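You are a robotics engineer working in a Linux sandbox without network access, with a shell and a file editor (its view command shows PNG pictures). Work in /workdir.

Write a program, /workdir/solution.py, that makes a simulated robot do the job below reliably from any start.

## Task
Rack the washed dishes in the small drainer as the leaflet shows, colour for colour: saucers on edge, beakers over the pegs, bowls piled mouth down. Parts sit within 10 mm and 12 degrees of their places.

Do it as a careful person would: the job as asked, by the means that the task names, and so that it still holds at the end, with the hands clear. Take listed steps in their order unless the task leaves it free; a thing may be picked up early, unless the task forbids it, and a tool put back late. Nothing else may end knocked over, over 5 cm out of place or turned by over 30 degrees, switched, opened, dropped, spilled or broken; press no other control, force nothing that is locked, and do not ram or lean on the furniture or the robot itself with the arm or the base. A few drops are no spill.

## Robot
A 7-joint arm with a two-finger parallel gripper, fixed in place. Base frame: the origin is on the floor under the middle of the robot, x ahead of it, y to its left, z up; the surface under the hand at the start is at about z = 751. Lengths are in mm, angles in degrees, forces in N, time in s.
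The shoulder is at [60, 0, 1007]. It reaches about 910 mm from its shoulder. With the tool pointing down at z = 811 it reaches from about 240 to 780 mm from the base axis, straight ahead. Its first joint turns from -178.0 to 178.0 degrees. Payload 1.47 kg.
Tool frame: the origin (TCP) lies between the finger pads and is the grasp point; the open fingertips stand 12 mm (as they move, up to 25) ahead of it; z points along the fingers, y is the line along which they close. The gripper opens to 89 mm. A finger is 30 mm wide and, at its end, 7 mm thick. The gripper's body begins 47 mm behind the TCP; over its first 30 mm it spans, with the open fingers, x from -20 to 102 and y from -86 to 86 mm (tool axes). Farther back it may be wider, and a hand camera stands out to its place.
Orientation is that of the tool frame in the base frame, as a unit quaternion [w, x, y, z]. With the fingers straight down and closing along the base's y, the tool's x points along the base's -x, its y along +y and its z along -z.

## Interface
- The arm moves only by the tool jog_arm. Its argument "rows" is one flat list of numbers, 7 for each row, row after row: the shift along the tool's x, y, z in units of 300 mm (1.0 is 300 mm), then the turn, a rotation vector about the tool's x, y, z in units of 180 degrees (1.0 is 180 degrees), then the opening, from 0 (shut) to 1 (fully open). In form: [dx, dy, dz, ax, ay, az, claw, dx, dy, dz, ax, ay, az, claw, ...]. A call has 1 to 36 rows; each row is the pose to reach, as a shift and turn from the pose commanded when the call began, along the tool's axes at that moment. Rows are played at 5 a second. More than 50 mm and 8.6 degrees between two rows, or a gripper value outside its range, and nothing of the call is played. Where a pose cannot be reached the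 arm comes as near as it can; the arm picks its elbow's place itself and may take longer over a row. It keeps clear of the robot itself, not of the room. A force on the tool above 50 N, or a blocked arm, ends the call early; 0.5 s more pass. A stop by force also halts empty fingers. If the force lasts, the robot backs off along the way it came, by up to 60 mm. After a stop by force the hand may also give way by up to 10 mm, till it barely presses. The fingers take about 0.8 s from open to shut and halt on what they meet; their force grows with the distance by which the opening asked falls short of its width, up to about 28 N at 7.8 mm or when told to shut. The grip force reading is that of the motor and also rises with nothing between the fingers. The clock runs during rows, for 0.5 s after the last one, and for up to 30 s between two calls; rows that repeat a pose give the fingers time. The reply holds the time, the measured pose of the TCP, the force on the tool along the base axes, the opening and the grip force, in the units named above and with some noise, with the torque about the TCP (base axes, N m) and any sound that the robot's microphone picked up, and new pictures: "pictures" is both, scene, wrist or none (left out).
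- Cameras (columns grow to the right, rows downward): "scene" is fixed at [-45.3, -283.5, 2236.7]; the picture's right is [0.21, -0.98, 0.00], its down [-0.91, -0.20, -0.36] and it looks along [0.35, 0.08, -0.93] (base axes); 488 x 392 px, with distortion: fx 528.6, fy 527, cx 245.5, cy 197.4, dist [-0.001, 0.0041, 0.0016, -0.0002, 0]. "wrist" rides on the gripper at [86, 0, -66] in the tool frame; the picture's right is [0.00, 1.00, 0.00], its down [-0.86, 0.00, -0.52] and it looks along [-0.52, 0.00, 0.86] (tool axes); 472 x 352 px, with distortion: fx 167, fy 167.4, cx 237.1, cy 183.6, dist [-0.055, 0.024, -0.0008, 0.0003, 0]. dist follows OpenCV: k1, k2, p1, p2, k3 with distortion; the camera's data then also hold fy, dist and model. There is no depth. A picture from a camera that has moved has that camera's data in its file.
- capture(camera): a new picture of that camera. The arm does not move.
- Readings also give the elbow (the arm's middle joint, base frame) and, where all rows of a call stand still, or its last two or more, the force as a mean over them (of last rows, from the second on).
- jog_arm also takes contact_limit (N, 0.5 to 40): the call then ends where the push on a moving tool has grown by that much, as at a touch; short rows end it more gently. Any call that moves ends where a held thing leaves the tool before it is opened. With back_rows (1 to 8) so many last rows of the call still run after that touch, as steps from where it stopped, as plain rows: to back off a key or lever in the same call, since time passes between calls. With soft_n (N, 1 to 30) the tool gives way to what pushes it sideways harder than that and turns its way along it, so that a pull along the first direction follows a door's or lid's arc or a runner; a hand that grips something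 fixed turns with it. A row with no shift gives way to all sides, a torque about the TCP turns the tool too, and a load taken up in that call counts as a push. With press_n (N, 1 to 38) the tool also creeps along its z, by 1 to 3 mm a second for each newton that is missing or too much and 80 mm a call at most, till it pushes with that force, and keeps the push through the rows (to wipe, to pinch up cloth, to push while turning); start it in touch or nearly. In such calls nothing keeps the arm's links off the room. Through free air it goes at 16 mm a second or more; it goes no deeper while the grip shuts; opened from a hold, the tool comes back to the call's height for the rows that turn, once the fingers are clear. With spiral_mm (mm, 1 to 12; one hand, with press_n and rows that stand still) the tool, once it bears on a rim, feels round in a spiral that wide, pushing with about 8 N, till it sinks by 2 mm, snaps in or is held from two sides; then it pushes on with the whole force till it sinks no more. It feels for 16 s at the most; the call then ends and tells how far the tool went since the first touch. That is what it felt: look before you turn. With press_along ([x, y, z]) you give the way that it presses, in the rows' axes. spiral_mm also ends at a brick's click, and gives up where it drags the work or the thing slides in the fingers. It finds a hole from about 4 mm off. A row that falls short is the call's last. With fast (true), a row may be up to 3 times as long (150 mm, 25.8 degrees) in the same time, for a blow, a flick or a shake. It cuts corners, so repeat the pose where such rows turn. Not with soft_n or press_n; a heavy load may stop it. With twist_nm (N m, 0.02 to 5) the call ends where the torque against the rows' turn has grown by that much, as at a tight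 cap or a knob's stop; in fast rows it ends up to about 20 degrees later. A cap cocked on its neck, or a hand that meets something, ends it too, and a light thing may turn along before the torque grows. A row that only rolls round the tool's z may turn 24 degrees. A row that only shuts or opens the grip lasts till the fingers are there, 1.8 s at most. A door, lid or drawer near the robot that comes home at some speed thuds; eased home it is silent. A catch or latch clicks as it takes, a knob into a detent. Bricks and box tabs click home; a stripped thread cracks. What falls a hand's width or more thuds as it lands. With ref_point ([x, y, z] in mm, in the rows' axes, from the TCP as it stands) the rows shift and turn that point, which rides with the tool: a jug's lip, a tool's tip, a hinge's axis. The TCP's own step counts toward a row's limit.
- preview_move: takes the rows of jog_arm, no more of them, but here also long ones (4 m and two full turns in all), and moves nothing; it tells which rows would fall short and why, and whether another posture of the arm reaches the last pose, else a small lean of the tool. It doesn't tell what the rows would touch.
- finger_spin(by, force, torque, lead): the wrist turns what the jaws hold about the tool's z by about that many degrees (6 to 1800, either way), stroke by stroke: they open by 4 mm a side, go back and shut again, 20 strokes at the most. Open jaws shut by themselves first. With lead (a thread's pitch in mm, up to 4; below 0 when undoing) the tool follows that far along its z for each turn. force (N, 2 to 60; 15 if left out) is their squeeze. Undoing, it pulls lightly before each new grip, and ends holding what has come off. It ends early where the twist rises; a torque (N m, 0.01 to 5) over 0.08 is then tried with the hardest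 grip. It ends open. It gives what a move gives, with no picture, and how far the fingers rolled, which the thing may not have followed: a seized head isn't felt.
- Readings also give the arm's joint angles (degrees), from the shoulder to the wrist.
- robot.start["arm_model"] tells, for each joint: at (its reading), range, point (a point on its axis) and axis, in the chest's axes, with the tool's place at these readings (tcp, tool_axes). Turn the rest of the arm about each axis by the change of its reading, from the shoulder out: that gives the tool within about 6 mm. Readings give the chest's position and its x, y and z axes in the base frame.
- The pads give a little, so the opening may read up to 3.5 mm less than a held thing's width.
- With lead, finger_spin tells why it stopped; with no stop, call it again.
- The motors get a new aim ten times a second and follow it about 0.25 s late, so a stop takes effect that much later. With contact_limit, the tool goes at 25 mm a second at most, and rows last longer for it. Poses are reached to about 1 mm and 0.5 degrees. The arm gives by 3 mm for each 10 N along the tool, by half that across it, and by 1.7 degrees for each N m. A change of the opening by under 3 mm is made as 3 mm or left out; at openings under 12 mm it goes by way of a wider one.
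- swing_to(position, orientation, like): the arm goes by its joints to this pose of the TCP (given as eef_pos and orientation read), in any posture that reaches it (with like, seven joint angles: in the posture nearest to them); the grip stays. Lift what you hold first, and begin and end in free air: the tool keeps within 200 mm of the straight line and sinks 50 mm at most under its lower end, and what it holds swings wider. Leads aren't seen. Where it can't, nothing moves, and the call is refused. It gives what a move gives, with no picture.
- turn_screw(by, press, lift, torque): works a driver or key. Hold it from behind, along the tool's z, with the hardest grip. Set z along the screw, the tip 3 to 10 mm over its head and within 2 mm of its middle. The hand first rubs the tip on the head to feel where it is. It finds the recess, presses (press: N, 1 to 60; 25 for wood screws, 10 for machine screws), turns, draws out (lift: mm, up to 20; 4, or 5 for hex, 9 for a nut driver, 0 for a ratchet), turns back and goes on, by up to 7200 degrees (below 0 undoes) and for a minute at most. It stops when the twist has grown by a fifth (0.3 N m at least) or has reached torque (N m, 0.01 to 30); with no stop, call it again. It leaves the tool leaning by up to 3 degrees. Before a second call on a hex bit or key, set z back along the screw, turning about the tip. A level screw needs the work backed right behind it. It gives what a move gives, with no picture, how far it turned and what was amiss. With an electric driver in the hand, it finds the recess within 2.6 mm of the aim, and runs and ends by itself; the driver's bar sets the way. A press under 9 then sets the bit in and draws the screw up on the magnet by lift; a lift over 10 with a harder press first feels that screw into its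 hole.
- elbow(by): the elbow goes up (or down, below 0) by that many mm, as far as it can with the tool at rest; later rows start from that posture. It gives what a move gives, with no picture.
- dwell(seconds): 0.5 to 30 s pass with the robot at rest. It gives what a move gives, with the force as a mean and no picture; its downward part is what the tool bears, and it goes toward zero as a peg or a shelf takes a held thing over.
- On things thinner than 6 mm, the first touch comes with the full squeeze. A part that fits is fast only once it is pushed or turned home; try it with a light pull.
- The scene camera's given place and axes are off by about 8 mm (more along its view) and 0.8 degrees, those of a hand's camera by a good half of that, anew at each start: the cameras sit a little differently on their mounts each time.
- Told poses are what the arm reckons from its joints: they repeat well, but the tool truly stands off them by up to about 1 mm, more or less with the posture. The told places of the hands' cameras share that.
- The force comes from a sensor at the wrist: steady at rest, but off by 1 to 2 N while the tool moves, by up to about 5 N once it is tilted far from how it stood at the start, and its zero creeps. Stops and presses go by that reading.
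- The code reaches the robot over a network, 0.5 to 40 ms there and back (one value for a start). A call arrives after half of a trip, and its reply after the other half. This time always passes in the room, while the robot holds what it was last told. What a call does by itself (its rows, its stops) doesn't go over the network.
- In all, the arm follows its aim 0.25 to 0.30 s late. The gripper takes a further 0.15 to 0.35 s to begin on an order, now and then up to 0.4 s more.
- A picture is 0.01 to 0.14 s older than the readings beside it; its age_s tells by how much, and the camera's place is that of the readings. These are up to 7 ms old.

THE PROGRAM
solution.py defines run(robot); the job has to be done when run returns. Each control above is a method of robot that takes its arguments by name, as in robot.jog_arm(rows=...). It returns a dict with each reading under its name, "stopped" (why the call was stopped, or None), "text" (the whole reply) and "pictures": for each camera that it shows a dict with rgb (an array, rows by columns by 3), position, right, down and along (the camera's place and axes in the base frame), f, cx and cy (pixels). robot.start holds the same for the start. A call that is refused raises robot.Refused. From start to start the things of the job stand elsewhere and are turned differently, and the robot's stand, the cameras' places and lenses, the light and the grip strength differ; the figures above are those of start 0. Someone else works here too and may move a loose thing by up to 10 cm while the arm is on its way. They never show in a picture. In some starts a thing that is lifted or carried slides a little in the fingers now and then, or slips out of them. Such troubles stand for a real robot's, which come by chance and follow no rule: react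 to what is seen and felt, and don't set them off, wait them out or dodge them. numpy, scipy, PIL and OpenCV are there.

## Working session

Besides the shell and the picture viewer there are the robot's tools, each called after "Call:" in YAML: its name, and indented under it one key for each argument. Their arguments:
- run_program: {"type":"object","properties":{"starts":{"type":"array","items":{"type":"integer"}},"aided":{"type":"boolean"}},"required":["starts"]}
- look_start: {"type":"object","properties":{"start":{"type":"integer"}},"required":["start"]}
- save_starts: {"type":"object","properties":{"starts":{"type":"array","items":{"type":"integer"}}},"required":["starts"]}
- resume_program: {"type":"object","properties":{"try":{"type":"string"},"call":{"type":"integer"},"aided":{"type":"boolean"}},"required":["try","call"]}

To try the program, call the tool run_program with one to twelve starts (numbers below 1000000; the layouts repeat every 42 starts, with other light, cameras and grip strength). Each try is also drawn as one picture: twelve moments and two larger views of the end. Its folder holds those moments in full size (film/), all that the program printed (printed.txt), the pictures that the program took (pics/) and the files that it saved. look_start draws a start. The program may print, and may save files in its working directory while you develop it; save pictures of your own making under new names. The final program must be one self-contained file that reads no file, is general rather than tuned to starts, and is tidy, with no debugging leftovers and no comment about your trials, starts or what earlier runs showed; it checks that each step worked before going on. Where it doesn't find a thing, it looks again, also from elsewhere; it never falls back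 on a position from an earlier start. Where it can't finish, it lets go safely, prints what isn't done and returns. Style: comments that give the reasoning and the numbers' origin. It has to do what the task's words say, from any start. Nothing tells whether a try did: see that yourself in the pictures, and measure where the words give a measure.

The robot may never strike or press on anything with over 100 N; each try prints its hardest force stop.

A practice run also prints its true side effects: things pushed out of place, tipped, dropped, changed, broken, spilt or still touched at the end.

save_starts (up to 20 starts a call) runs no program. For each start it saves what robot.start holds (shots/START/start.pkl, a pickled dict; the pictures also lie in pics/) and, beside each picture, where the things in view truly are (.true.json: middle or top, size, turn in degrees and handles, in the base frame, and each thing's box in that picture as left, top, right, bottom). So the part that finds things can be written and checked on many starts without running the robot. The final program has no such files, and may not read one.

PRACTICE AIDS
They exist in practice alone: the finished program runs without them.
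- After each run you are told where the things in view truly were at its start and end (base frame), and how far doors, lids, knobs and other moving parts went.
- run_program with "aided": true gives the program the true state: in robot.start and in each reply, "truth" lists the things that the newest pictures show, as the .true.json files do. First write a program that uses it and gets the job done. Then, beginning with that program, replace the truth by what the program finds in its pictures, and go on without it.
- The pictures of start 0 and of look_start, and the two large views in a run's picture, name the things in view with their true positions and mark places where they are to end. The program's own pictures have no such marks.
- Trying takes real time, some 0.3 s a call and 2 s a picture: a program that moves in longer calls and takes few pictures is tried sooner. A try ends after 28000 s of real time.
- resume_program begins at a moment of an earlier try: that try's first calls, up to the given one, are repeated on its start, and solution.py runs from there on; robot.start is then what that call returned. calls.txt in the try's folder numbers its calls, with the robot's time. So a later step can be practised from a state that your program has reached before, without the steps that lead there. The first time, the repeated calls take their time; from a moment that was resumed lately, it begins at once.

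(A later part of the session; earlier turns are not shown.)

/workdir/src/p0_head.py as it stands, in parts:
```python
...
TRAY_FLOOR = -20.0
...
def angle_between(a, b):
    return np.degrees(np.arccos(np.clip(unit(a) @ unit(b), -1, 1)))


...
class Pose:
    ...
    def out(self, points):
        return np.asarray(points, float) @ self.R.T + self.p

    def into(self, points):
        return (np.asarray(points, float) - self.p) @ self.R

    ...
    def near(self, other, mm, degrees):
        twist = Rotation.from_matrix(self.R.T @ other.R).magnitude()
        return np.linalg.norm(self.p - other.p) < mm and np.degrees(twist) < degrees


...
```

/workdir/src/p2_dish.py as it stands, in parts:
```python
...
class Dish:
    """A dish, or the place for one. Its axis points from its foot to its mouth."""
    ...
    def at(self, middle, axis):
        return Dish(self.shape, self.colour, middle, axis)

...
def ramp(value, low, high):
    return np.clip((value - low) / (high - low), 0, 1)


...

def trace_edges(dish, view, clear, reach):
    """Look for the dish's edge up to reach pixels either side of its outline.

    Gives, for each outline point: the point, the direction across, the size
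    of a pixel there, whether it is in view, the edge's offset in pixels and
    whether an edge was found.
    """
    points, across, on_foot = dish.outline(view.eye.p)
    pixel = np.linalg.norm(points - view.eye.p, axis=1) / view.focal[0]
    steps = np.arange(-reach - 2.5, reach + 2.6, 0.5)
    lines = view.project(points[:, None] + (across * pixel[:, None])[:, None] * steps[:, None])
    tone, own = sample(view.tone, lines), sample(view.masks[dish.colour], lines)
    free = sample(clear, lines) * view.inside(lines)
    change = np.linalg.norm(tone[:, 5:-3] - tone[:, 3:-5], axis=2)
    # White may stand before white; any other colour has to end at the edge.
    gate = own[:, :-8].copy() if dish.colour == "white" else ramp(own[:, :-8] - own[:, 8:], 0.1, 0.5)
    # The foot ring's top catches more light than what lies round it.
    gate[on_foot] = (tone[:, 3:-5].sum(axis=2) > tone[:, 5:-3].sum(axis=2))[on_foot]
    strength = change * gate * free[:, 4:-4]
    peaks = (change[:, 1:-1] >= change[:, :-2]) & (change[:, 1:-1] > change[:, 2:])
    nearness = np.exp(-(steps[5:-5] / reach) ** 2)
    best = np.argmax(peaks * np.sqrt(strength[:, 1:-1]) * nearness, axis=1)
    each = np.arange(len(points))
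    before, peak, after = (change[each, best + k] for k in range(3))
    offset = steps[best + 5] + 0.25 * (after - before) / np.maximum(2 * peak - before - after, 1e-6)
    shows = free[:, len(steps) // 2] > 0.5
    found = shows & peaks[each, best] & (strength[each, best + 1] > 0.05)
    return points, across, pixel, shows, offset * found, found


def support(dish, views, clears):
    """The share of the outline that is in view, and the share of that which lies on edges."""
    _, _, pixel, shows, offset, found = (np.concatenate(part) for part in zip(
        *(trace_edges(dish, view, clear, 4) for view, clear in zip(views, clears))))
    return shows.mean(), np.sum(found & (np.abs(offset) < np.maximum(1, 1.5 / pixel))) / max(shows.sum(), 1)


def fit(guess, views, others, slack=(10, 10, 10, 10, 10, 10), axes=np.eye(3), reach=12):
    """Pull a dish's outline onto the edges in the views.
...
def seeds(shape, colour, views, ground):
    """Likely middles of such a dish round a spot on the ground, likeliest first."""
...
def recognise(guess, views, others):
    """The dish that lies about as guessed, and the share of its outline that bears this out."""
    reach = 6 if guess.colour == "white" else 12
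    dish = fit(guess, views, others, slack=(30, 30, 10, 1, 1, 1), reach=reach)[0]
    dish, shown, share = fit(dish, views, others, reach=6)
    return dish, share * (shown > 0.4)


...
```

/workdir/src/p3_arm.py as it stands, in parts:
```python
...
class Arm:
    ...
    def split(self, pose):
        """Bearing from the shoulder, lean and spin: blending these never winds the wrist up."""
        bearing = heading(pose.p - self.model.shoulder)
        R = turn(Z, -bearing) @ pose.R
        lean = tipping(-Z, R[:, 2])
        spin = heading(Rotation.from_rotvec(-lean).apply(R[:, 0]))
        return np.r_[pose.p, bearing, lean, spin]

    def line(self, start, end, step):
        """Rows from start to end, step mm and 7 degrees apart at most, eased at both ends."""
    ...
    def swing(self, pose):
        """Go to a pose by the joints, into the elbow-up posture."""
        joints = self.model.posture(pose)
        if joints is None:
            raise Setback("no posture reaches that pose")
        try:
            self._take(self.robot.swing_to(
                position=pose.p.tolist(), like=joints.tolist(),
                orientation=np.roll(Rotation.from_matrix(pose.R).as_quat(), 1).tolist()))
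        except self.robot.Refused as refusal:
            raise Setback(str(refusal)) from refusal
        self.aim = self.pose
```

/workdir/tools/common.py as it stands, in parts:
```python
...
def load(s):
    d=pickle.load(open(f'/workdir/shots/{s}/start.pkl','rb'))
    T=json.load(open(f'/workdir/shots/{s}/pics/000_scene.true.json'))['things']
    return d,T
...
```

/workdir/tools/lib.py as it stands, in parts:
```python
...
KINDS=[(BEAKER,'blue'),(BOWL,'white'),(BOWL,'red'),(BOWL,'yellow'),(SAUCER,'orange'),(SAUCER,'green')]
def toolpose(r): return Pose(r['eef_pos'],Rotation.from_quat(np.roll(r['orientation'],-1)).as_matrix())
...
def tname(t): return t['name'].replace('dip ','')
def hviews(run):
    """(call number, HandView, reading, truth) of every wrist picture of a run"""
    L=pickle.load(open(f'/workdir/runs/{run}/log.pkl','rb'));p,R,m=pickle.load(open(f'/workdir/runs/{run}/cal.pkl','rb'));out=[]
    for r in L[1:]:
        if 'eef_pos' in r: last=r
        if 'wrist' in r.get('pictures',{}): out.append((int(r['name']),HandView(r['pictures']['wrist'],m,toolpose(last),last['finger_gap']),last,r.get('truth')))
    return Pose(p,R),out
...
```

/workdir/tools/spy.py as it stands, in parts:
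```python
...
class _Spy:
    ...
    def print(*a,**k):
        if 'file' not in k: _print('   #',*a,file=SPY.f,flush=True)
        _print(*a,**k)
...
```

```bash
cd /workdir && cat src/p5_job.py
```

```text
# ---------------------------------------------------------------- the job

class Job:
    def __init__(self, robot):
        self.robot = robot
        self.arm = Arm(robot)
        self.mount = np.zeros(6)
        self.drainer = None
        self.places = []
        self.dishes = []
        self.failed_grips = []

    def picture(self):
        picture = self.robot.capture(camera="wrist")["pictures"]["wrist"]
        return HandView(picture, self.mount, self.arm.pose, self.arm.gap)

    def over(self, spot, lean=0, side=0):
        """The hand 250 mm from a spot and pointing at it, with the camera on the far side."""
        bearing = turn(Z, heading(spot - self.arm.model.shoulder))
        return Pose(spot, bearing @ turn(X, side) @ turn(Y, -lean) @ DOWN).backed(250)

    def ring_hints(self):
        """Places that may be the drainer's ring: first from the start, then from round about."""
        height = COUNTER + PLATE_HEIGHT + 9
        views = [View(picture) for picture in self.robot.start["pictures"].values()]
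        for bearing in (None, 0, 55, 110, -55, -110):
            if bearing is not None:
                self.arm.swing(self.over(500 * level(bearing) + height * Z, lean=15))
                views = [self.picture(), View(self.robot.capture(camera="scene")["pictures"]["scene"])]
            rings = [ring for view in views for ring in find_rings(view, height)]
            for contrast, place in sorted(rings, key=lambda ring: -ring[0])[:2]:
                if contrast > 0.3:
                    yield place

    def measure_drainer(self, ring):
        """Find the drainer's pose and the camera's mount from the plate's holes."""
        self.arm.swing(self.over(ring))
        self.arm.move(self.over(ring).shifted(-70 * Z), rest=1)
        match = match_holes(self.picture(), ring)
        if match is None:
            raise Setback("no perforated plate lies round that ring")
        guess, sightings = match[0], []
        for z, x in ((-Z, Y), (0.4 * Y - Z, Y), (-Z, X + 0.3 * Y), (-0.45 * X - Z, Y),
                     (0.45 * X - Z, Y), (-Z, 0.3 * Y - X)):
            if self.arm.reach(Pose(guess.out([20, -10, 125]), guess.R @ axes_along(z, x)), rest=1):
                view = self.picture()
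                match = match_holes(view, guess.out(RING))
                if match and np.linalg.norm(match[0].out(RING) - guess.out(RING)) < 40:
                    sightings.append((view, *match[1:]))
        self.drainer, self.mount, miss = calibrate(sightings, guess)
        self.places = [Dish(shape, colour, self.drainer.out(middle), self.drainer.R @ axis)
                       for shape, colour, middle, axis in LEAFLET]

    def find_drainer(self):
        for ring in self.ring_hints():
            try:
                return self.measure_drainer(ring)
            except Setback as setback:
                print("Looking on for the drainer:", setback)
        raise Setback("the small drainer wasn't found")

    def travel(self, goal, load=None):
        self.arm.move(*self.way(self.arm.aim, goal, self.dishes, load), rest=2)

    def way(self, start, goal, dishes, load=None):
        body = hand_points(load.shape.opening if load else max(self.arm.gap, self.arm.opening))
        if load:
            body = np.vstack([body, load.skin])
        return Obstacles(self.drainer, dishes).way(self.arm, start, goal, body)

    def look(self, spot):
        """Two pictures of a spot, 30 degrees apart, which give depth."""
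        arm = self.arm
        options = []
        for aside, lean in product((0, -15, 15, -30, 30), (15, 0, 30, 45)):
            pair = sorted((self.over(spot, lean, aside + side) for side in (-15, 15)),
                          key=lambda pose: np.linalg.norm(pose.p - arm.aim.p))
            spare = min(map(arm.model.spare, pair))
            if spare > 8:
                options.append((min(spare, 25) - (abs(aside) + abs(lean - 15)) / 3, pair))
        for _, pair in sorted(options, key=lambda option: -option[0]):
            if arm.could_reach(*self.way(arm.aim, pair[0], self.dishes), pair[1]):
                break
        else:
            raise Setback("the camera can't be brought to where it has to look")
        views = []
        for pose in pair:
            self.travel(pose)
            views.append(self.picture())
            arm.raise_elbow()
        return views

    def others(self, dish):
        return [other for other in self.dishes if other is not dish]

    def missing(self, name):
        return sum(p.name == name for p in self.places) > sum(d.name == name for d in self.dishes)

    def survey(self, spot, any_way_up=False):
        """Look at a spot, and bring the list of the dishes round it up to date."""
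        ground = np.array([*spot[:2], self.drainer.p[2] + TRAY_FLOOR])
        views = self.look(ground + 20 * Z)
        for dish in list(self.dishes):
            if np.linalg.norm(dish.middle - ground) < 220:
                seen, shown, share = fit(dish, views, self.others(dish), slack=(5,) * 6, reach=5)
                dbg('track', dish.name, self.fmt(seen), round(shown, 2), round(share, 2)) if share < 0.7 and shown > 0.4 else None
                if shown > 0.4:  # what is hidden stays as it was last seen
                    self.dishes = self.others(dish) + ([self.settled(seen)] if share > 0.5 else [])
        for name, kind in {place.name: place for place in reversed(self.places)}.items():
            if self.missing(name):
                guesses = [kind.at(middle, kind.shape.resting * Z)
                           for middle in seeds(kind.shape, kind.colour, views, ground)]
                self.adopt(guesses, views, 0.75 if any_way_up else 0.55)
                for guess in [guess for guess in guesses if self.vacant(guess, 60)][:3]:
                    if any_way_up and self.missing(name):
                        self.adopt(tumbled(guess), views, 0.55)

    def vacant(self, dish, within):
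        return not any(dish.near(other, within, 181) for other in self.dishes)

    def adopt(self, guesses, views, least):
        """Add to the list what the views bear out of these guesses."""
        finds = [recognise(guess, views, self.dishes) for guess in guesses if self.vacant(guess, 40)]
        for dish, share in sorted(finds, key=lambda find: -find[1]):
            if (share > least and self.missing(dish.name) and self.vacant(dish, 40)
                    and self.drainer.into(dish.middle)[1] < 300
                    and Obstacles(self.drainer, []).headroom(dish.skin) > -16):
                self.dishes.append(self.settled(dish))
                dbg('found', dish.name, self.fmt(dish), round(share, 2))

    def fmt(self, dish):
        return self.drainer.into(dish.middle).round(1).tolist(), (dish.axis @ self.drainer.R).round(2).tolist()

    def settled(self, dish):
        """A dish that is seen as good as flat on a tray stands exactly so."""
        height = self.drainer.p[2] + TRAY_FLOOR + dish.shape.height / 2
        flat = dish.at([*dish.middle[:2], height], dish.shape.resting * Z)
        return flat if dish.near(flat, 4, 6) else dish

    def take_stock(self, any_way_up=False):
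        """Look round the drainer until every dish is accounted for."""
        spots = [(-330, 30), (330, 30), (0, 0), (330, 230), (0, 220), (-330, 230), (560, 30), (-560, 30)]
        for spot in spots:
            if len(self.dishes) < len(self.places):
                with noted():
                    self.survey(self.drainer.out([*spot, 0]), any_way_up)

    def holding(self, shape):
        return self.arm.opening == 0 and shape.held[0] < self.arm.gap < shape.held[1]

    def plan(self, dish, places):
        """The first plan that hasn't failed before and that the arm can follow all the way."""
        shape, others = dish.shape, self.others(dish)
        fresh = (plan for plan in plans(self.arm, dish, places, Obstacles(self.drainer, others))
                 if not any(plan[0].near(failed, 40, 25) for failed in self.failed_grips))
        for take, put, place in islice(fresh, 30):
            load = dish.carried(take, ORIGIN)
            if self.arm.could_reach(*self.way(self.arm.aim, take.backed(shape.lead), self.dishes), take,
                                    *self.way(take, put.shifted(shape.drop * Z), others, load), put):
                return take, put, place
            dbg('no way')
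        raise Setback(f"the hand can't get at the {dish.name} as it lies")

    def pick(self, dish, take):
        """Grip the dish. Gives it in the tool's frame."""
        arm, shape = self.arm, dish.shape
        arm.opening = shape.opening
        self.travel(take.backed(shape.lead))
        seen, shown, share = fit(dish, [self.picture()], self.others(dish), slack=(5, 5, 0.3, 0.3, 0.3, 0.3), reach=6)
        dbg('hover', (seen.middle - dish.middle).round(1), round(shown, 2), round(share, 2))
        if share < 0.4 or not seen.near(dish, 3, 5):
            raise Setback(f"the {dish.name} isn't where it was")
        take = take.shifted(seen.middle - dish.middle)
        self.failed_grips.append(take)
        arm.reach(take.backed(shape.lead), take, contact_limit=5)
        if np.linalg.norm(arm.pose.p - take.p) > 5:
            arm.reach(take.backed(shape.lead), step=15)
            raise Setback(f"the fingers met something on their way to the {dish.name}")
        arm.grip(0)
        if not self.holding(shape):
            self.release(shape)
            raise Setback(f"the fingers missed the {dish.name}")
        self.failed_grips.pop()
        self.dishes = self.others(dish)
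        return seen.carried(arm.pose, ORIGIN)

    def release(self, shape):
        self.arm.grip(shape.opening)
        self.arm.reach(self.arm.aim.backed(shape.lead), step=15)

    def look_in_hand(self, load):
        """Where the load sits in the hand by now: it may slide and swivel between the pads."""
        if not self.holding(load.shape):
            raise Setback(f"the {load.name} has slipped out")
        tool = self.arm.pose
        seen, shown, share = fit(load.carried(ORIGIN, tool), [self.picture()], [],
                                 slack=(4, 2, 6, 2, 6, 2), axes=tool.R, reach=16)
        seen = seen.carried(tool, ORIGIN)
        dbg('in hand', (seen.middle - load.middle).round(1), np.degrees(tipping(load.axis, seen.axis)).round(1), round(shown, 2), round(share, 2))
        return seen if share > 0.5 else load

    def put(self, load, place, pose):
        """Lower the load into its place and let go of it."""
        arm, shape = self.arm, load.shape
        self.travel(pose.shifted(shape.drop * Z), load)
        for _ in range(3):
            load = self.look_in_hand(load)
            R = Rotation.from_rotvec(tipping(pose.R @ load.axis, place.axis)).as_matrix() @ pose.R
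            pose = Pose(place.middle - R @ load.middle - 2 * place.axis * (shape is SAUCER), R)
            arm.move(pose.shifted((shape.drop - 10) * Z))
            arm.reach(pose.shifted(-8 * Z), contact_limit=4)
            dbg('touch', (arm.pose.p - pose.p).round(1), arm.reading["contact_force"])
            load = self.look_in_hand(load)
            dish = load.carried(ORIGIN, arm.pose)
            if dish.near(place, 8, 10):
                arm.reach(arm.aim.shifted(-1.5 * Z))
                self.release(shape)
                self.dishes.append(dish)
                return
            arm.move(arm.aim.at_height(pose.p[2] + shape.drop), step=15, rest=2)
        raise Setback(f"the {load.name} doesn't go down into its place")

    def in_place(self, dish, place):
        return dish.near(place, 9, 11)

    def unfilled(self):
        return [place for place in self.places if not any(self.in_place(dish, place) for dish in self.dishes)]

    def loose(self, name):
        """The dish of this name that is out of place and nearest to the drainer."""
        dishes = [dish for dish in self.dishes
                  if dish.name == name and not any(self.in_place(dish, place) for place in self.places)]
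        if not dishes:
            raise Setback(f"no loose {name} is in sight")
        return min(dishes, key=lambda dish: np.linalg.norm(dish.middle - self.drainer.p))

    def rack(self, place):
        """Bring one dish to its place, and see how it stands there."""
        self.survey(self.loose(place.name).middle)
        dish = self.loose(place.name)
        pegs = [other for other in self.unfilled() if other.shape is BEAKER]
        take, put, place = self.plan(dish, pegs if place in pegs else [place])
        load = self.pick(dish, take)
        try:
            self.put(load, place, put)
        except Setback:
            self.arm.grip(0)
            if self.holding(dish.shape):
                self.put(load, dish, take)
            raise
        self.survey(place.middle, any_way_up=True)
        dbg('PLACED', [(d.name, self.fmt(d)) for d in self.dishes if d.near(place, 30, 40)])

    def work(self):
        self.find_drainer()
        _pk.dump((self.drainer.p, self.drainer.R, self.mount), open('cal.pkl', 'wb'))
        self.take_stock()
        for place in self.places:
            for _ in range(5):
                if place not in self.unfilled():
                    break
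                try:
                    self.rack(place)
                except Setback as setback:
                    print("Setback:", setback)
                    with noted():
                        self.survey(self.arm.pose.p, any_way_up=True)
                    self.take_stock(any_way_up=True)
        print("not done:", [place.name for place in self.unfilled()])


def run(robot):
    Job(robot).work()
```

```bash
cd /workdir && cat tools/spy.py tools/lib.py tools/rep.py tools/t4.py; ls runs | tr '\n' ' '; nproc
```

```text
# ---- development wrapper
import pickle as _pk
class _Spy:
    def __init__(s,robot):
        s._r=robot;s.start=robot.start;s.Refused=robot.Refused;s.log=[dict(robot.start,name='0',call='start')];s.n=0;s.f=open('trace.txt','w')
    def __getattr__(s,k):
        f=getattr(s._r,k)
        def g(**kw):
            r=f(**kw);s.n+=1
            s.log.append(dict(r,name=str(s.n),call=k,kw=kw))
            if 'eef_pos' in r:
                ex=[l for l in r['text'].split('\n') if l.split(':')[0] not in ('time_s','eef_pos','orientation','contact_force','moment','finger_gap','finger_force','joint angles','elbow','chest position','chest axes') and not l.startswith('joints allow') and 'mean' not in l]
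                print(s.n,k[:5],len(kw.get('rows',[]))//7,'t',r['time_s'],r['eef_pos'],'F',r['contact_force'],'gap',r['finger_gap'],r['finger_force'],'J',[int(j) for j in r['joint angles']],(r['stopped'] or '').replace('the force on the tool changed by as much as was asked; the commanded pose now lies on the row\'s line, as far along as the tool got','TOUCH'),*[e for e in ex if not r['stopped'] or r['stopped'] not in e],file=s.f,flush=True)
            else: print(s.n,k,kw.get('camera') or r['text'][-150:],file=s.f,flush=True)
            return r
        return g
_run=run
_print=print
def run(robot):
    global SPY,print
    SPY=_Spy(robot)
    def print(*a,**k):
        if 'file' not in k: _print('   #',*a,file=SPY.f,flush=True)
        _print(*a,**k)
    try: _run(SPY)
    finally: _pk.dump(SPY.log,open('log.pkl','wb'))
def dbg(*a): _print('   .',*a,file=SPY.f,flush=True)
from common import *
import time,os
for _f in sorted(glob.glob('/workdir/src/p*.py')): exec(compile(open(_f).read(),_f,'exec'))
KINDS=[(BEAKER,'blue'),(BOWL,'white'),(BOWL,'red'),(BOWL,'yellow'),(SAUCER,'orange'),(SAUCER,'green')]
def toolpose(r): return Pose(r['eef_pos'],Rotation.from_quat(np.roll(r['orientation'],-1)).as_matrix())
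def draw(v,dishes,k=2,col=(255,0,255)):
    im=cv2.resize(v.rgb.astype(np.uint8)[:,:,::-1],None,fx=k,fy=k,interpolation=cv2.INTER_CUBIC)
    for d in dishes:
        for p in v.project(d.outline(v.eye.p)[0]): cv2.circle(im,tuple(int(x) for x in np.int32((p*k+(k-1)/2)*16)),12,col,-1,cv2.LINE_AA,4)
    return im
def tname(t): return t['name'].replace('dip ','')
def hviews(run):
    """(call number, HandView, reading, truth) of every wrist picture of a run"""
    L=pickle.load(open(f'/workdir/runs/{run}/log.pkl','rb'));p,R,m=pickle.load(open(f'/workdir/runs/{run}/cal.pkl','rb'));out=[]
    for r in L[1:]:
        if 'eef_pos' in r: last=r
        if 'wrist' in r.get('pictures',{}): out.append((int(r['name']),HandView(r['pictures']['wrist'],m,toolpose(last),last['finger_gap']),last,r.get('truth')))
    return Pose(p,R),out
def drawfit(v,d,others=(),k=3,reach=4):
    im=draw(v,[],k);P,A,px,sh,off,fo=trace_edges(d,v,v.clear_for(d,others),reach);U=v.project(P)
    for u,s,o,f,p in zip(U,sh,off,fo,px):
        c=(128,128,128) if not s else (0,0,255) if not f else (0,255,0) if abs(o)<max(1,1.5/p) else (0,255,255)
        cv2.circle(im,tuple(int(x) for x in (u*k+(k-1)/2)*16),24,c,-1,cv2.LINE_AA,4)
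    m=np.clip(v.project(d.middle)*k-170,0,np.array(im.shape[1::-1])-340).astype(int)
    return im[m[1]:m[1]+340,m[0]:m[0]+340]
import sys,re
from lib import *
# short report of aided runs: end errors by truth, odd lines of the trace
for run in sorted(sum([glob.glob(f'/workdir/runs/{a}*') for a in sys.argv[1:]],[]),key=os.path.getmtime):
    L=pickle.load(open(run+'/log.pkl','rb'));D=Pose(*pickle.load(open(run+'/cal.pkl','rb'))[:2]);o=[]
    T=[r for r in L if r['call']=='capture'][-1].get('truth') or []
    for sh,c,m,ax in LEAFLET:
        c=[t for t in T if tname(t)==f'{c} {sh.name}']
        if not c: o.append('?');continue
        t=min(c,key=lambda t:np.linalg.norm(D.into(t['centre'])-m));o.append(f"{np.linalg.norm(D.into(t['centre'])-m):.0f}/{abs(t['tilt']-(90 if sh is SAUCER else 180))}")
    J=np.array([r['joint angles'] for r in L[2:] if 'joint angles' in r]);e=min(r['elbow'][2] for r in L[1:] if 'elbow' in r)
    print(os.path.basename(run),' '.join(o),'| elbow',round(e),'J1+3',round((J[:,0]+J[:,2]*np.cos(np.radians(J[:,1]))).max()))
    n=0
    for l in open(run+'/trace.txt'):
        if l[0]!=' ': n=l.split()[0]
        f=[float(x) for x in re.findall(r'-?\d+\.?\d*',l)];l=l.strip()
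        if (l.startswith('# Set') or l.startswith('. track') and f[-1]<.6 or 'no way' in l or l.startswith('. found') and (f[-1]<.7 or int(n)>40) or l.startswith('. hover') and (f[-1]<.6 or np.hypot(*f[:2])>2)
            or l.startswith('. in hand') and (f[-1]<.6 or max(map(abs,f[:6]))>3) or l.startswith('. touch') and abs(f[2])>3): print('    ',n,l[:110])
from lib import *
import collections
S=collections.defaultdict(list);Fa=collections.defaultdict(list)
spots=([330,30],[420,140],[270,-70],[0,0],[-330,30],[-400,108],[-260,-40])
for s in (1,2,4,5,6,9,12,13):
    D,H=hviews(f'010_start{s}');V=[h[1] for h in H[7:]];d,T=load(s)
    G=[Dish(sh,c,[*t['centre'][:2],D.p[2]+TRAY_FLOOR+sh.height/2],sh.resting*Z) for sh,c in KINDS for t in T if tname(t)==f'{c} {sh.name}']
    for k,sp in enumerate(spots):
        W=V[2*k:2*k+2];gr=D.out([*sp,TRAY_FLOOR]);F=[]
        for sh,c in KINDS:
            for m in seeds(sh,c,W,gr):
                if any(np.linalg.norm(m-f.middle)<f.shape.radius for f in F): continue
                f=fit(Dish(sh,c,m,sh.resting*Z),W,F,slack=(30,30,3,1,1,1))[0];f,vis,sc=fit(f,W,F,reach=6)
                if c=='white': vis=np.mean([plain_wall(f,v,v.clear) for v in W]);sc*=vis
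                g=[g for g in G if g.near(f,10,12)]
                if g:
                    e=f.middle-g[0].middle;S[f.name].append([np.hypot(*e[:2]),e[2],angle_between(f.axis,g[0].axis),vis,sc]);F.append(f)
                else: Fa[f.name].append((round(sc,2),round(vis,2)))
        for g in G:
            if np.linalg.norm(g.middle-gr)<200 and not any(g.near(f,10,12) for f in F): print('miss',s,k,g.name,D.into(g.middle).round())
np.set_printoptions(precision=2,suppress=True,linewidth=200)
for n,v in S.items():
    print(n,len(v),*np.percentile(v,[0,5,50,95,100],axis=0).T,'\n   false',len(Fa[n]),np.array(sorted(Fa[n])[::-1][:6]).tolist())
002_start1 004_start7 005_start11 006_start11 007_start0 007_start10 007_start3 007_start8 008_start0 008_start8 009_start1 009_start10 009_start2 009_start21 009_start3 009_start4 009_start5 009_start6 009_start7 009_start9 010_start1 010_start12 010_start13 010_start2 010_start4 010_start5 010_start6 010_start9 011_start1 011_start4 011_start9 012_start9 013_start9 014_start0 014_start1 014_start2 014_start4 014_start5 014_start9 2
```

```bash
cd /workdir && cat tools/common.py && cat > tools/t7.py <<'E'
import sys,collections
from lib import *
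# stereo recognition and hover support against the truth
if len(sys.argv)>1: exec(open(sys.argv[1]).read())
import functools
def truth_dishes(T,D):
    G=[]
    for sh,c in KINDS:
        for t in T:
            if tname(t)==f'{c} {sh.name}' and min(t.get('tilt',0),180-t.get('tilt',0))<3: G.append(Dish(sh,c,t['centre'],sh.resting*Z))
    return G
S=collections.defaultdict(list);Fa=collections.defaultdict(list);Ho=collections.defaultdict(list)
spots=([330,30],[420,140],[270,-70],[0,0],[-330,30],[-400,108],[-260,-40])
for s in (1,2,4,5,6,9,12,13):
    D,H=hviews(f'010_start{s}');V=[h[1] for h in H[7:]];d,T=load(s)
    G=[Dish(sh,c,[*t['centre'][:2],D.p[2]+TRAY_FLOOR+sh.height/2],sh.resting*Z) for sh,c in KINDS for t in T if tname(t)==f'{c} {sh.name}']
    for k in (0,1,4,6):
        sp=spots[k];W=V[2*k:2*k+2];gr=D.out([*sp,TRAY_FLOOR]);F=[]
        for sh,c in KINDS[::-1]:
            new=[]
            for m in seeds(sh,c,W,gr):
                f,sc=recognise(Dish(sh,c,m,sh.resting*Z),W,F)
                g=[g for g in G if g.near(f,10,12)]
                if g:
                    if any(f.near(n,20,20) for n in new): continue
                    e=f.middle-g[0].middle;S[f.name].append([np.hypot(*e[:2]),e[2],angle_between(f.axis,g[0].axis),sc]);new.append(f)
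                elif not any(f.near(g,40,181) for g in G): Fa[f.name].append(round(sc,2))
            F+=new
        for g in G:
            if np.linalg.norm(g.middle-gr)<200 and not any(g.near(f,10,12) for f in F): print('miss',s,k,g.name,D.into(g.middle).round())
for s in (0,1,2,4,5,9):
    D,H=hviews(f'014_start{s}');n=0;hov=set()
    for l in open(f'/workdir/runs/014_start{s}/trace.txt'):
        if l[0]!=' ': n=int(l.split()[0])
        elif 'hover' in l: hov.add(n)
    for n,v,r,T in H:
        if n in hov:
            G=truth_dishes(T,D);g=min(G,key=lambda g:np.linalg.norm(g.middle-toolpose(r).out([0,0,60])))
            f,vis,sc=fit(g.at(g.middle+[1,1,0],g.axis),[v],[o for o in G if o is not g],slack=(5,5,.3,.3,.3,.3),reach=6);Ho[g.name].append([np.hypot(*(f.middle-g.middle)[:2]),sc])
np.set_printoptions(precision=2,suppress=True,linewidth=200)
for n,v in S.items():
    print(n,len(v),*np.percentile(v,[0,5,50,95,100],axis=0).T,'\n   false',len(Fa[n]),np.array(sorted(Fa[n])[::-1][:5]).tolist(),'hover',*np.percentile(Ho[n],[0,10,50,100],axis=0).T)
E
cd tools && time python t7.py
```

```text
import pickle, json, numpy as np, cv2, glob
def load(s):
    d=pickle.load(open(f'/workdir/shots/{s}/start.pkl','rb'))
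    T=json.load(open(f'/workdir/shots/{s}/pics/000_scene.true.json'))['things']
    return d,T
def dframe(T):
    dr=[t for t in T if 'drainer' in t['name']][0]
    a=np.radians(dr['yaw']);R=np.array([[np.cos(a),-np.sin(a),0],[np.sin(a),np.cos(a),0],[0,0,1]])
    return R,np.array([dr['centre'][0],dr['centre'][1],dr['foot_top_z'][0]])
def proj(p,X):
    X=np.atleast_2d(X)-p['position']
    x=X@p['right'];y=X@p['down'];z=X@p['along']
    x=x/z;y=y/z;k1,k2,p1,p2,k3=p['dist'];r=x*x+y*y
    g=1+k1*r+k2*r*r+k3*r**3
    return np.c_[p['f']*(x*g+2*p1*x*y+p2*(r+2*x*x))+p['cx'],p['fy']*(y*g+p1*(r+2*y*y)+2*p2*x*y)+p['cy']]
def ray(p,uv):
    K=np.array([[p['f'],0,p['cx']],[0,p['fy'],p['cy']],[0,0,1]])
    n=cv2.undistortPointsIter(np.array(uv,float).reshape(-1,1,2),K,np.array(p['dist'],float),None,None,(3,50,1e-9)).reshape(-1,2)
    d=n[:,:1]*p['right']+n[:,1:]*p['down']+p['along']
    return d/np.linalg.norm(d,axis=1,keepdims=True)
def tri(os,ds):
    A=sum(np.eye(3)-np.outer(d,d) for d in ds);b=sum((np.eye(3)-np.outer(d,d))@o for o,d in zip(os,ds))
    return np.linalg.solve(A,b)
def runlog(run):
    return {r['name']:r for r in pickle.load(open('/workdir/runs/'+run+'/log.pkl','rb'))}
def pic(r): return list(r['pictures'].values())[0]Traceback (most recent call last):
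  File "/workdir/tools/t7.py", line 38, in <module>
    G=truth_dishes(T,D);g=min(G,key=lambda g:np.linalg.norm(g.middle-toolpose(r).out([0,0,60])))
                          ~~~^^^^^^^^^^^^^^^^^^^^^^^^^^^^^^^^^^^^^^^^^^^^^^^^^^^^^^^^^^^^^^^^^^^
ValueError: min() iterable argument is empty

real	0m34.302s
user	0m32.763s
sys	0m1.730s
```

```bash
cd /workdir/tools && python - <<'E'
from lib import *
D,H=hviews('014_start0')
for n,v,r,T in H[12:16]:
    print(n,type(T),len(T or []))
print(H[14][3][:3]); print([ (t['name'],t.get('tilt')) for t in H[14][3]])
E
```

```text
31 <class 'list'> 16
34 <class 'list'> 16
38 <class 'list'> 13
41 <class 'list'> 14
[{'name': 'small steel drainer', 'centre': [364.0, -153.0, 796.0], 'size': [350.0, 212.0, 89.0], 'yaw': -101.0, 'tilt': 0, 'foot_top_z': [751.0, 840.0]}, {'name': 'orange saucer', 'centre': [402.0, 247.0, 768.0], 'size': [116.0, 116.0, 25.0], 'yaw': -101.0, 'tilt': 0, 'foot_top_z': [755.0, 780.0]}, {'name': 'green saucer', 'centre': [375.0, 109.0, 768.0], 'size': [116.0, 116.0, 25.0], 'yaw': -61.0, 'tilt': 0, 'foot_top_z': [755.0, 780.0]}]
[('small steel drainer', 0), ('orange saucer', 0), ('green saucer', 0), ('orange saucer', 0), ('green saucer', 0), ('blue beaker', 179), ('blue beaker', 180), ('blue beaker', 180), ('blue beaker', 180), ('white dip bowl', 180), ('red dip bowl', 180), ('yellow dip bowl', 180), ('grey tray', 0)]
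```

```bash
cd /workdir/tools && sed -i 's/        if n in hov:/        if n in hov and truth_dishes(T,D):/' t7.py && time python t7.py
```

```text
yellow bowl 16 [0.37 0.47 1.11 1.67 1.93] [-0.88 -0.86 -0.27  0.61  0.74] [0.04 0.11 0.25 0.5  0.51] [0.83 0.84 0.89 0.95 0.96] 
   false 88 [0.32, 0.26, 0.26, 0.25, 0.23] hover [0.21 0.21 0.6  1.25] [0.77 0.78 0.86 0.91]
red bowl 16 [0.17 0.27 0.96 2.37 2.54] [-1.72 -1.26 -0.35  0.74  0.89] [0.07 0.13 0.56 1.38 1.68] [0.75 0.77 0.86 0.93 0.95] 
   false 230 [0.36, 0.33, 0.32, 0.32, 0.3] hover [0.23 0.24 0.48 3.65] [0.77 0.79 0.89 0.98]
white bowl 16 [0.4  0.53 0.99 1.75 2.  ] [-1.25 -0.38  0.86  2.21  2.42] [0.01 0.04 0.29 0.8  1.45] [0.73 0.76 0.86 0.93 0.95] 
   false 247 [0.55, 0.54, 0.51, 0.51, 0.51] hover [0.11 0.16 0.65 0.89] [0.78 0.79 0.86 0.94]
blue beaker 64 [0.11 0.31 0.89 2.03 2.19] [-1.66 -1.5  -0.44  0.67  1.17] [0.02 0.06 0.35 0.71 0.88] [0.72 0.77 0.92 0.99 1.  ] 
   false 7 [0.34, 0.33, 0.33, 0.31, 0.31] hover [0.29 0.56 1.05 1.62] [0.53 0.55 0.68 0.94]
green saucer 32 [0.18 0.25 1.05 2.   2.43] [-1.6  -0.88  0.54  1.29  1.33] [0.11 0.24 0.76 1.11 1.47] [0.94 0.96 1.   1.   1.  ] 
   false 152 [0.06, 0.05, 0.04, 0.04, 0.04] hover [0.21 0.29 0.81 1.69] [0.63 0.65 0.88 0.94]
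orange saucer 32 [0.1  0.17 0.93 1.9  2.26] [-1.01 -0.65  0.4   1.31  1.49] [0.11 0.24 0.5  0.88 0.99] [0.99 1.   1.   1.   1.  ] 
   false 230 [0.41, 0.41, 0.39, 0.39, 0.36] hover [0.19 0.32 0.69 1.26] [0.39 0.5  0.71 0.84]
real	0m41.990s
user	0m39.328s
sys	0m2.296s
```

```bash
cd /workdir/tools && python - <<'E'
s=open('../src/p2_dish.py').read()
a=s.index('def trace_edges');b=s.index('def support')
t=s[a:b]
old='''    gate = own[:, :-8].copy() if dish.colour == "white" else ramp(own[:, :-8] - own[:, 8:], 0.1, 0.5)
'''
new1='''    if dish.colour == "white":
        gate = own[:, :-8].copy()
    else:
        amount = own * np.ptp(tone, axis=2)
        within, has = (ndimage.maximum_filter1d(v, 7, origin=3, mode="nearest")[:, :-8] for v in (amount, own))
        gate = ramp(has, 0.1, 0.5) * ramp(amount[:, 8:] / (within + 1e-3), 0.7, 0.4)
'''
open('/tmp/g1.py','w').write(t.replace(old,new1))
open('/tmp/g2.py','w').write(t.replace(old,new1.replace('0.7, 0.4','0.5, 0.25')))
E
(python t7.py /tmp/g1.py > /tmp/o1 & python t7.py /tmp/g2.py >/tmp/o2; wait; cat /tmp/o1; echo; cat /tmp/o2)
```

```text
yellow bowl 16 [0.37 0.47 1.11 1.67 1.93] [-0.88 -0.86 -0.27  0.61  0.74] [0.04 0.11 0.25 0.5  0.51] [0.83 0.84 0.89 0.95 0.96] 
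   false 88 [0.32, 0.26, 0.26, 0.25, 0.23] hover [0.21 0.21 0.6  1.25] [0.77 0.78 0.86 0.91]
red bowl 16 [0.17 0.27 0.96 2.37 2.54] [-1.72 -1.26 -0.35  0.74  0.89] [0.07 0.13 0.56 1.38 1.68] [0.75 0.77 0.86 0.93 0.95] 
   false 230 [0.36, 0.33, 0.32, 0.32, 0.3] hover [0.23 0.24 0.48 3.65] [0.77 0.79 0.89 0.98]
white bowl 16 [0.4  0.53 0.99 1.75 2.  ] [-1.25 -0.38  0.86  2.21  2.42] [0.01 0.04 0.29 0.8  1.45] [0.73 0.76 0.86 0.93 0.95] 
   false 247 [0.55, 0.54, 0.51, 0.51, 0.51] hover [0.11 0.16 0.65 0.89] [0.78 0.79 0.86 0.94]
blue beaker 64 [0.11 0.31 0.89 2.03 2.19] [-1.66 -1.5  -0.44  0.67  1.17] [0.02 0.06 0.35 0.71 0.88] [0.72 0.77 0.92 0.99 1.  ] 
   false 7 [0.34, 0.33, 0.33, 0.31, 0.31] hover [0.29 0.56 1.05 1.62] [0.53 0.55 0.68 0.94]
green saucer 32 [0.18 0.25 1.05 2.   2.43] [-1.6  -0.88  0.54  1.29  1.33] [0.11 0.24 0.76 1.11 1.47] [0.94 0.96 1.   1.   1.  ] 
   false 152 [0.06, 0.05, 0.04, 0.04, 0.04] hover [0.21 0.29 0.81 1.69] [0.63 0.65 0.88 0.94]
orange saucer 32 [0.1  0.17 0.93 1.9  2.26] [-1.01 -0.65  0.4   1.31  1.49] [0.11 0.24 0.5  0.88 0.99] [0.99 1.   1.   1.   1.  ] 
   false 230 [0.41, 0.41, 0.39, 0.39, 0.36] hover [0.19 0.32 0.69 1.26] [0.39 0.5  0.71 0.84]
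```

```bash
cd /workdir/tools && sed -i 's/if len(sys.argv)>1: exec(open(sys.argv\[1\]).read())/import lib\nif len(sys.argv)>1: exec(open(sys.argv[1]).read(),vars(lib))\nfrom lib import */' t7.py && (python t7.py /tmp/g1.py > /tmp/o1 & python t7.py /tmp/g2.py >/tmp/o2; wait; cat /tmp/o1; echo; cat /tmp/o2)
```

```text
yellow bowl 16 [0.42 0.48 1.11 1.67 1.93] [-0.88 -0.88 -0.27  0.61  0.73] [0.06 0.13 0.24 0.46 0.55] [0.82 0.83 0.89 0.95 0.97] 
   false 92 [0.32, 0.31, 0.31, 0.29, 0.29] hover [0.21 0.21 0.6  1.25] [0.77 0.78 0.86 0.91]
red bowl 16 [0.16 0.27 0.96 2.38 2.55] [-1.69 -1.25 -0.3   0.72  0.88] [0.07 0.14 0.55 1.38 1.68] [0.75 0.77 0.86 0.92 0.95] 
   false 233 [0.33, 0.32, 0.31, 0.3, 0.29] hover [0.23 0.24 0.44 3.65] [0.77 0.79 0.89 0.98]
white bowl 16 [0.4  0.53 0.99 1.75 2.  ] [-1.25 -0.38  0.86  2.21  2.42] [0.01 0.04 0.29 0.8  1.45] [0.73 0.76 0.86 0.93 0.95] 
   false 247 [0.55, 0.54, 0.51, 0.51, 0.51] hover [0.11 0.16 0.65 0.89] [0.78 0.79 0.86 0.94]
blue beaker 64 [0.09 0.32 0.87 2.04 2.21] [-1.78 -1.48 -0.42  0.68  1.11] [0.04 0.08 0.3  0.77 0.88] [0.88 0.9  0.98 1.   1.  ] 
   false 9 [0.4, 0.4, 0.38, 0.37, 0.37] hover [0.28 0.42 0.99 1.55] [0.81 0.91 0.99 1.  ]
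green saucer 32 [0.16 0.2  1.05 2.02 2.43] [-1.6  -0.84  0.63  1.34  1.43] [0.12 0.21 0.79 1.14 1.4 ] [0.95 0.96 1.   1.   1.  ] 
   false 152 [0.09, 0.07, 0.07, 0.06, 0.06] hover [0.22 0.31 0.76 1.79] [0.82 0.82 0.86 0.92]
orange saucer 32 [0.1  0.17 0.94 1.9  2.27] [-1.02 -0.69  0.35  1.31  1.49] [0.11 0.19 0.49 0.92 1.03] [0.99 1.   1.   1.   1.  ] 
   false 230 [0.48, 0.46, 0.43, 0.41, 0.41] hover [0.19 0.26 0.78 1.51] [0.8  0.82 0.85 0.94]
bash:  3711 Killed                     python t7.py /tmp/g2.py > /tmp/o2
```

```bash
cd /workdir/tools && python - <<'E'
s=open('../src/p2_dish.py').read()
a=s.index('def trace_edges');b=s.index('def support')
open('../src/p2_dish.py','w').write(s[:a]+open('/tmp/g1.py').read()+s[b:])
E
cat > plotj.py <<'E'
import sys
from lib import *
runs=sum([sorted(glob.glob(f'/workdir/runs/{a}*')) for a in sys.argv[1:]],[])
ims=[]
for run in runs:
    L=pickle.load(open(run+'/log.pkl','rb'));im=np.full((200,700,3),255,np.uint8)
    R=[r for r in L if 'joint angles' in r];n=np.array([int(r['name']) for r in R]);J=np.array([r['joint angles'] for r in R])
    for y in (-90,0,90): cv2.line(im,(0,100-y//2),(700,100-y//2),(200,200,200),1)
    for k,c in ((0,(255,0,0)),(1,(0,160,0)),(2,(0,0,255)),(3,(0,0,0))):
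        cv2.polylines(im,[np.c_[n*690/n.max(),100-J[:,k]/2].astype(np.int32)],False,c,1,cv2.LINE_AA)
    for r in R:
        if r['call'] in('elbow','swing_to'): cv2.circle(im,(int(int(r['name'])*690/n.max()),195),3,(255,0,255) if r['call']=='elbow' else (0,140,255),-1)
    cv2.putText(im,os.path.basename(run),(3,195),0,.4,(0,0,0));ims.append(im);del L
if len(ims)%2: ims.append(ims[0]*0)
cv2.imwrite('/tmp/j.png',np.vstack([np.hstack(ims[i:i+2]) for i in range(0,len(ims),2)]))
E
python plotj.py 014
```

```text
(no output)
```

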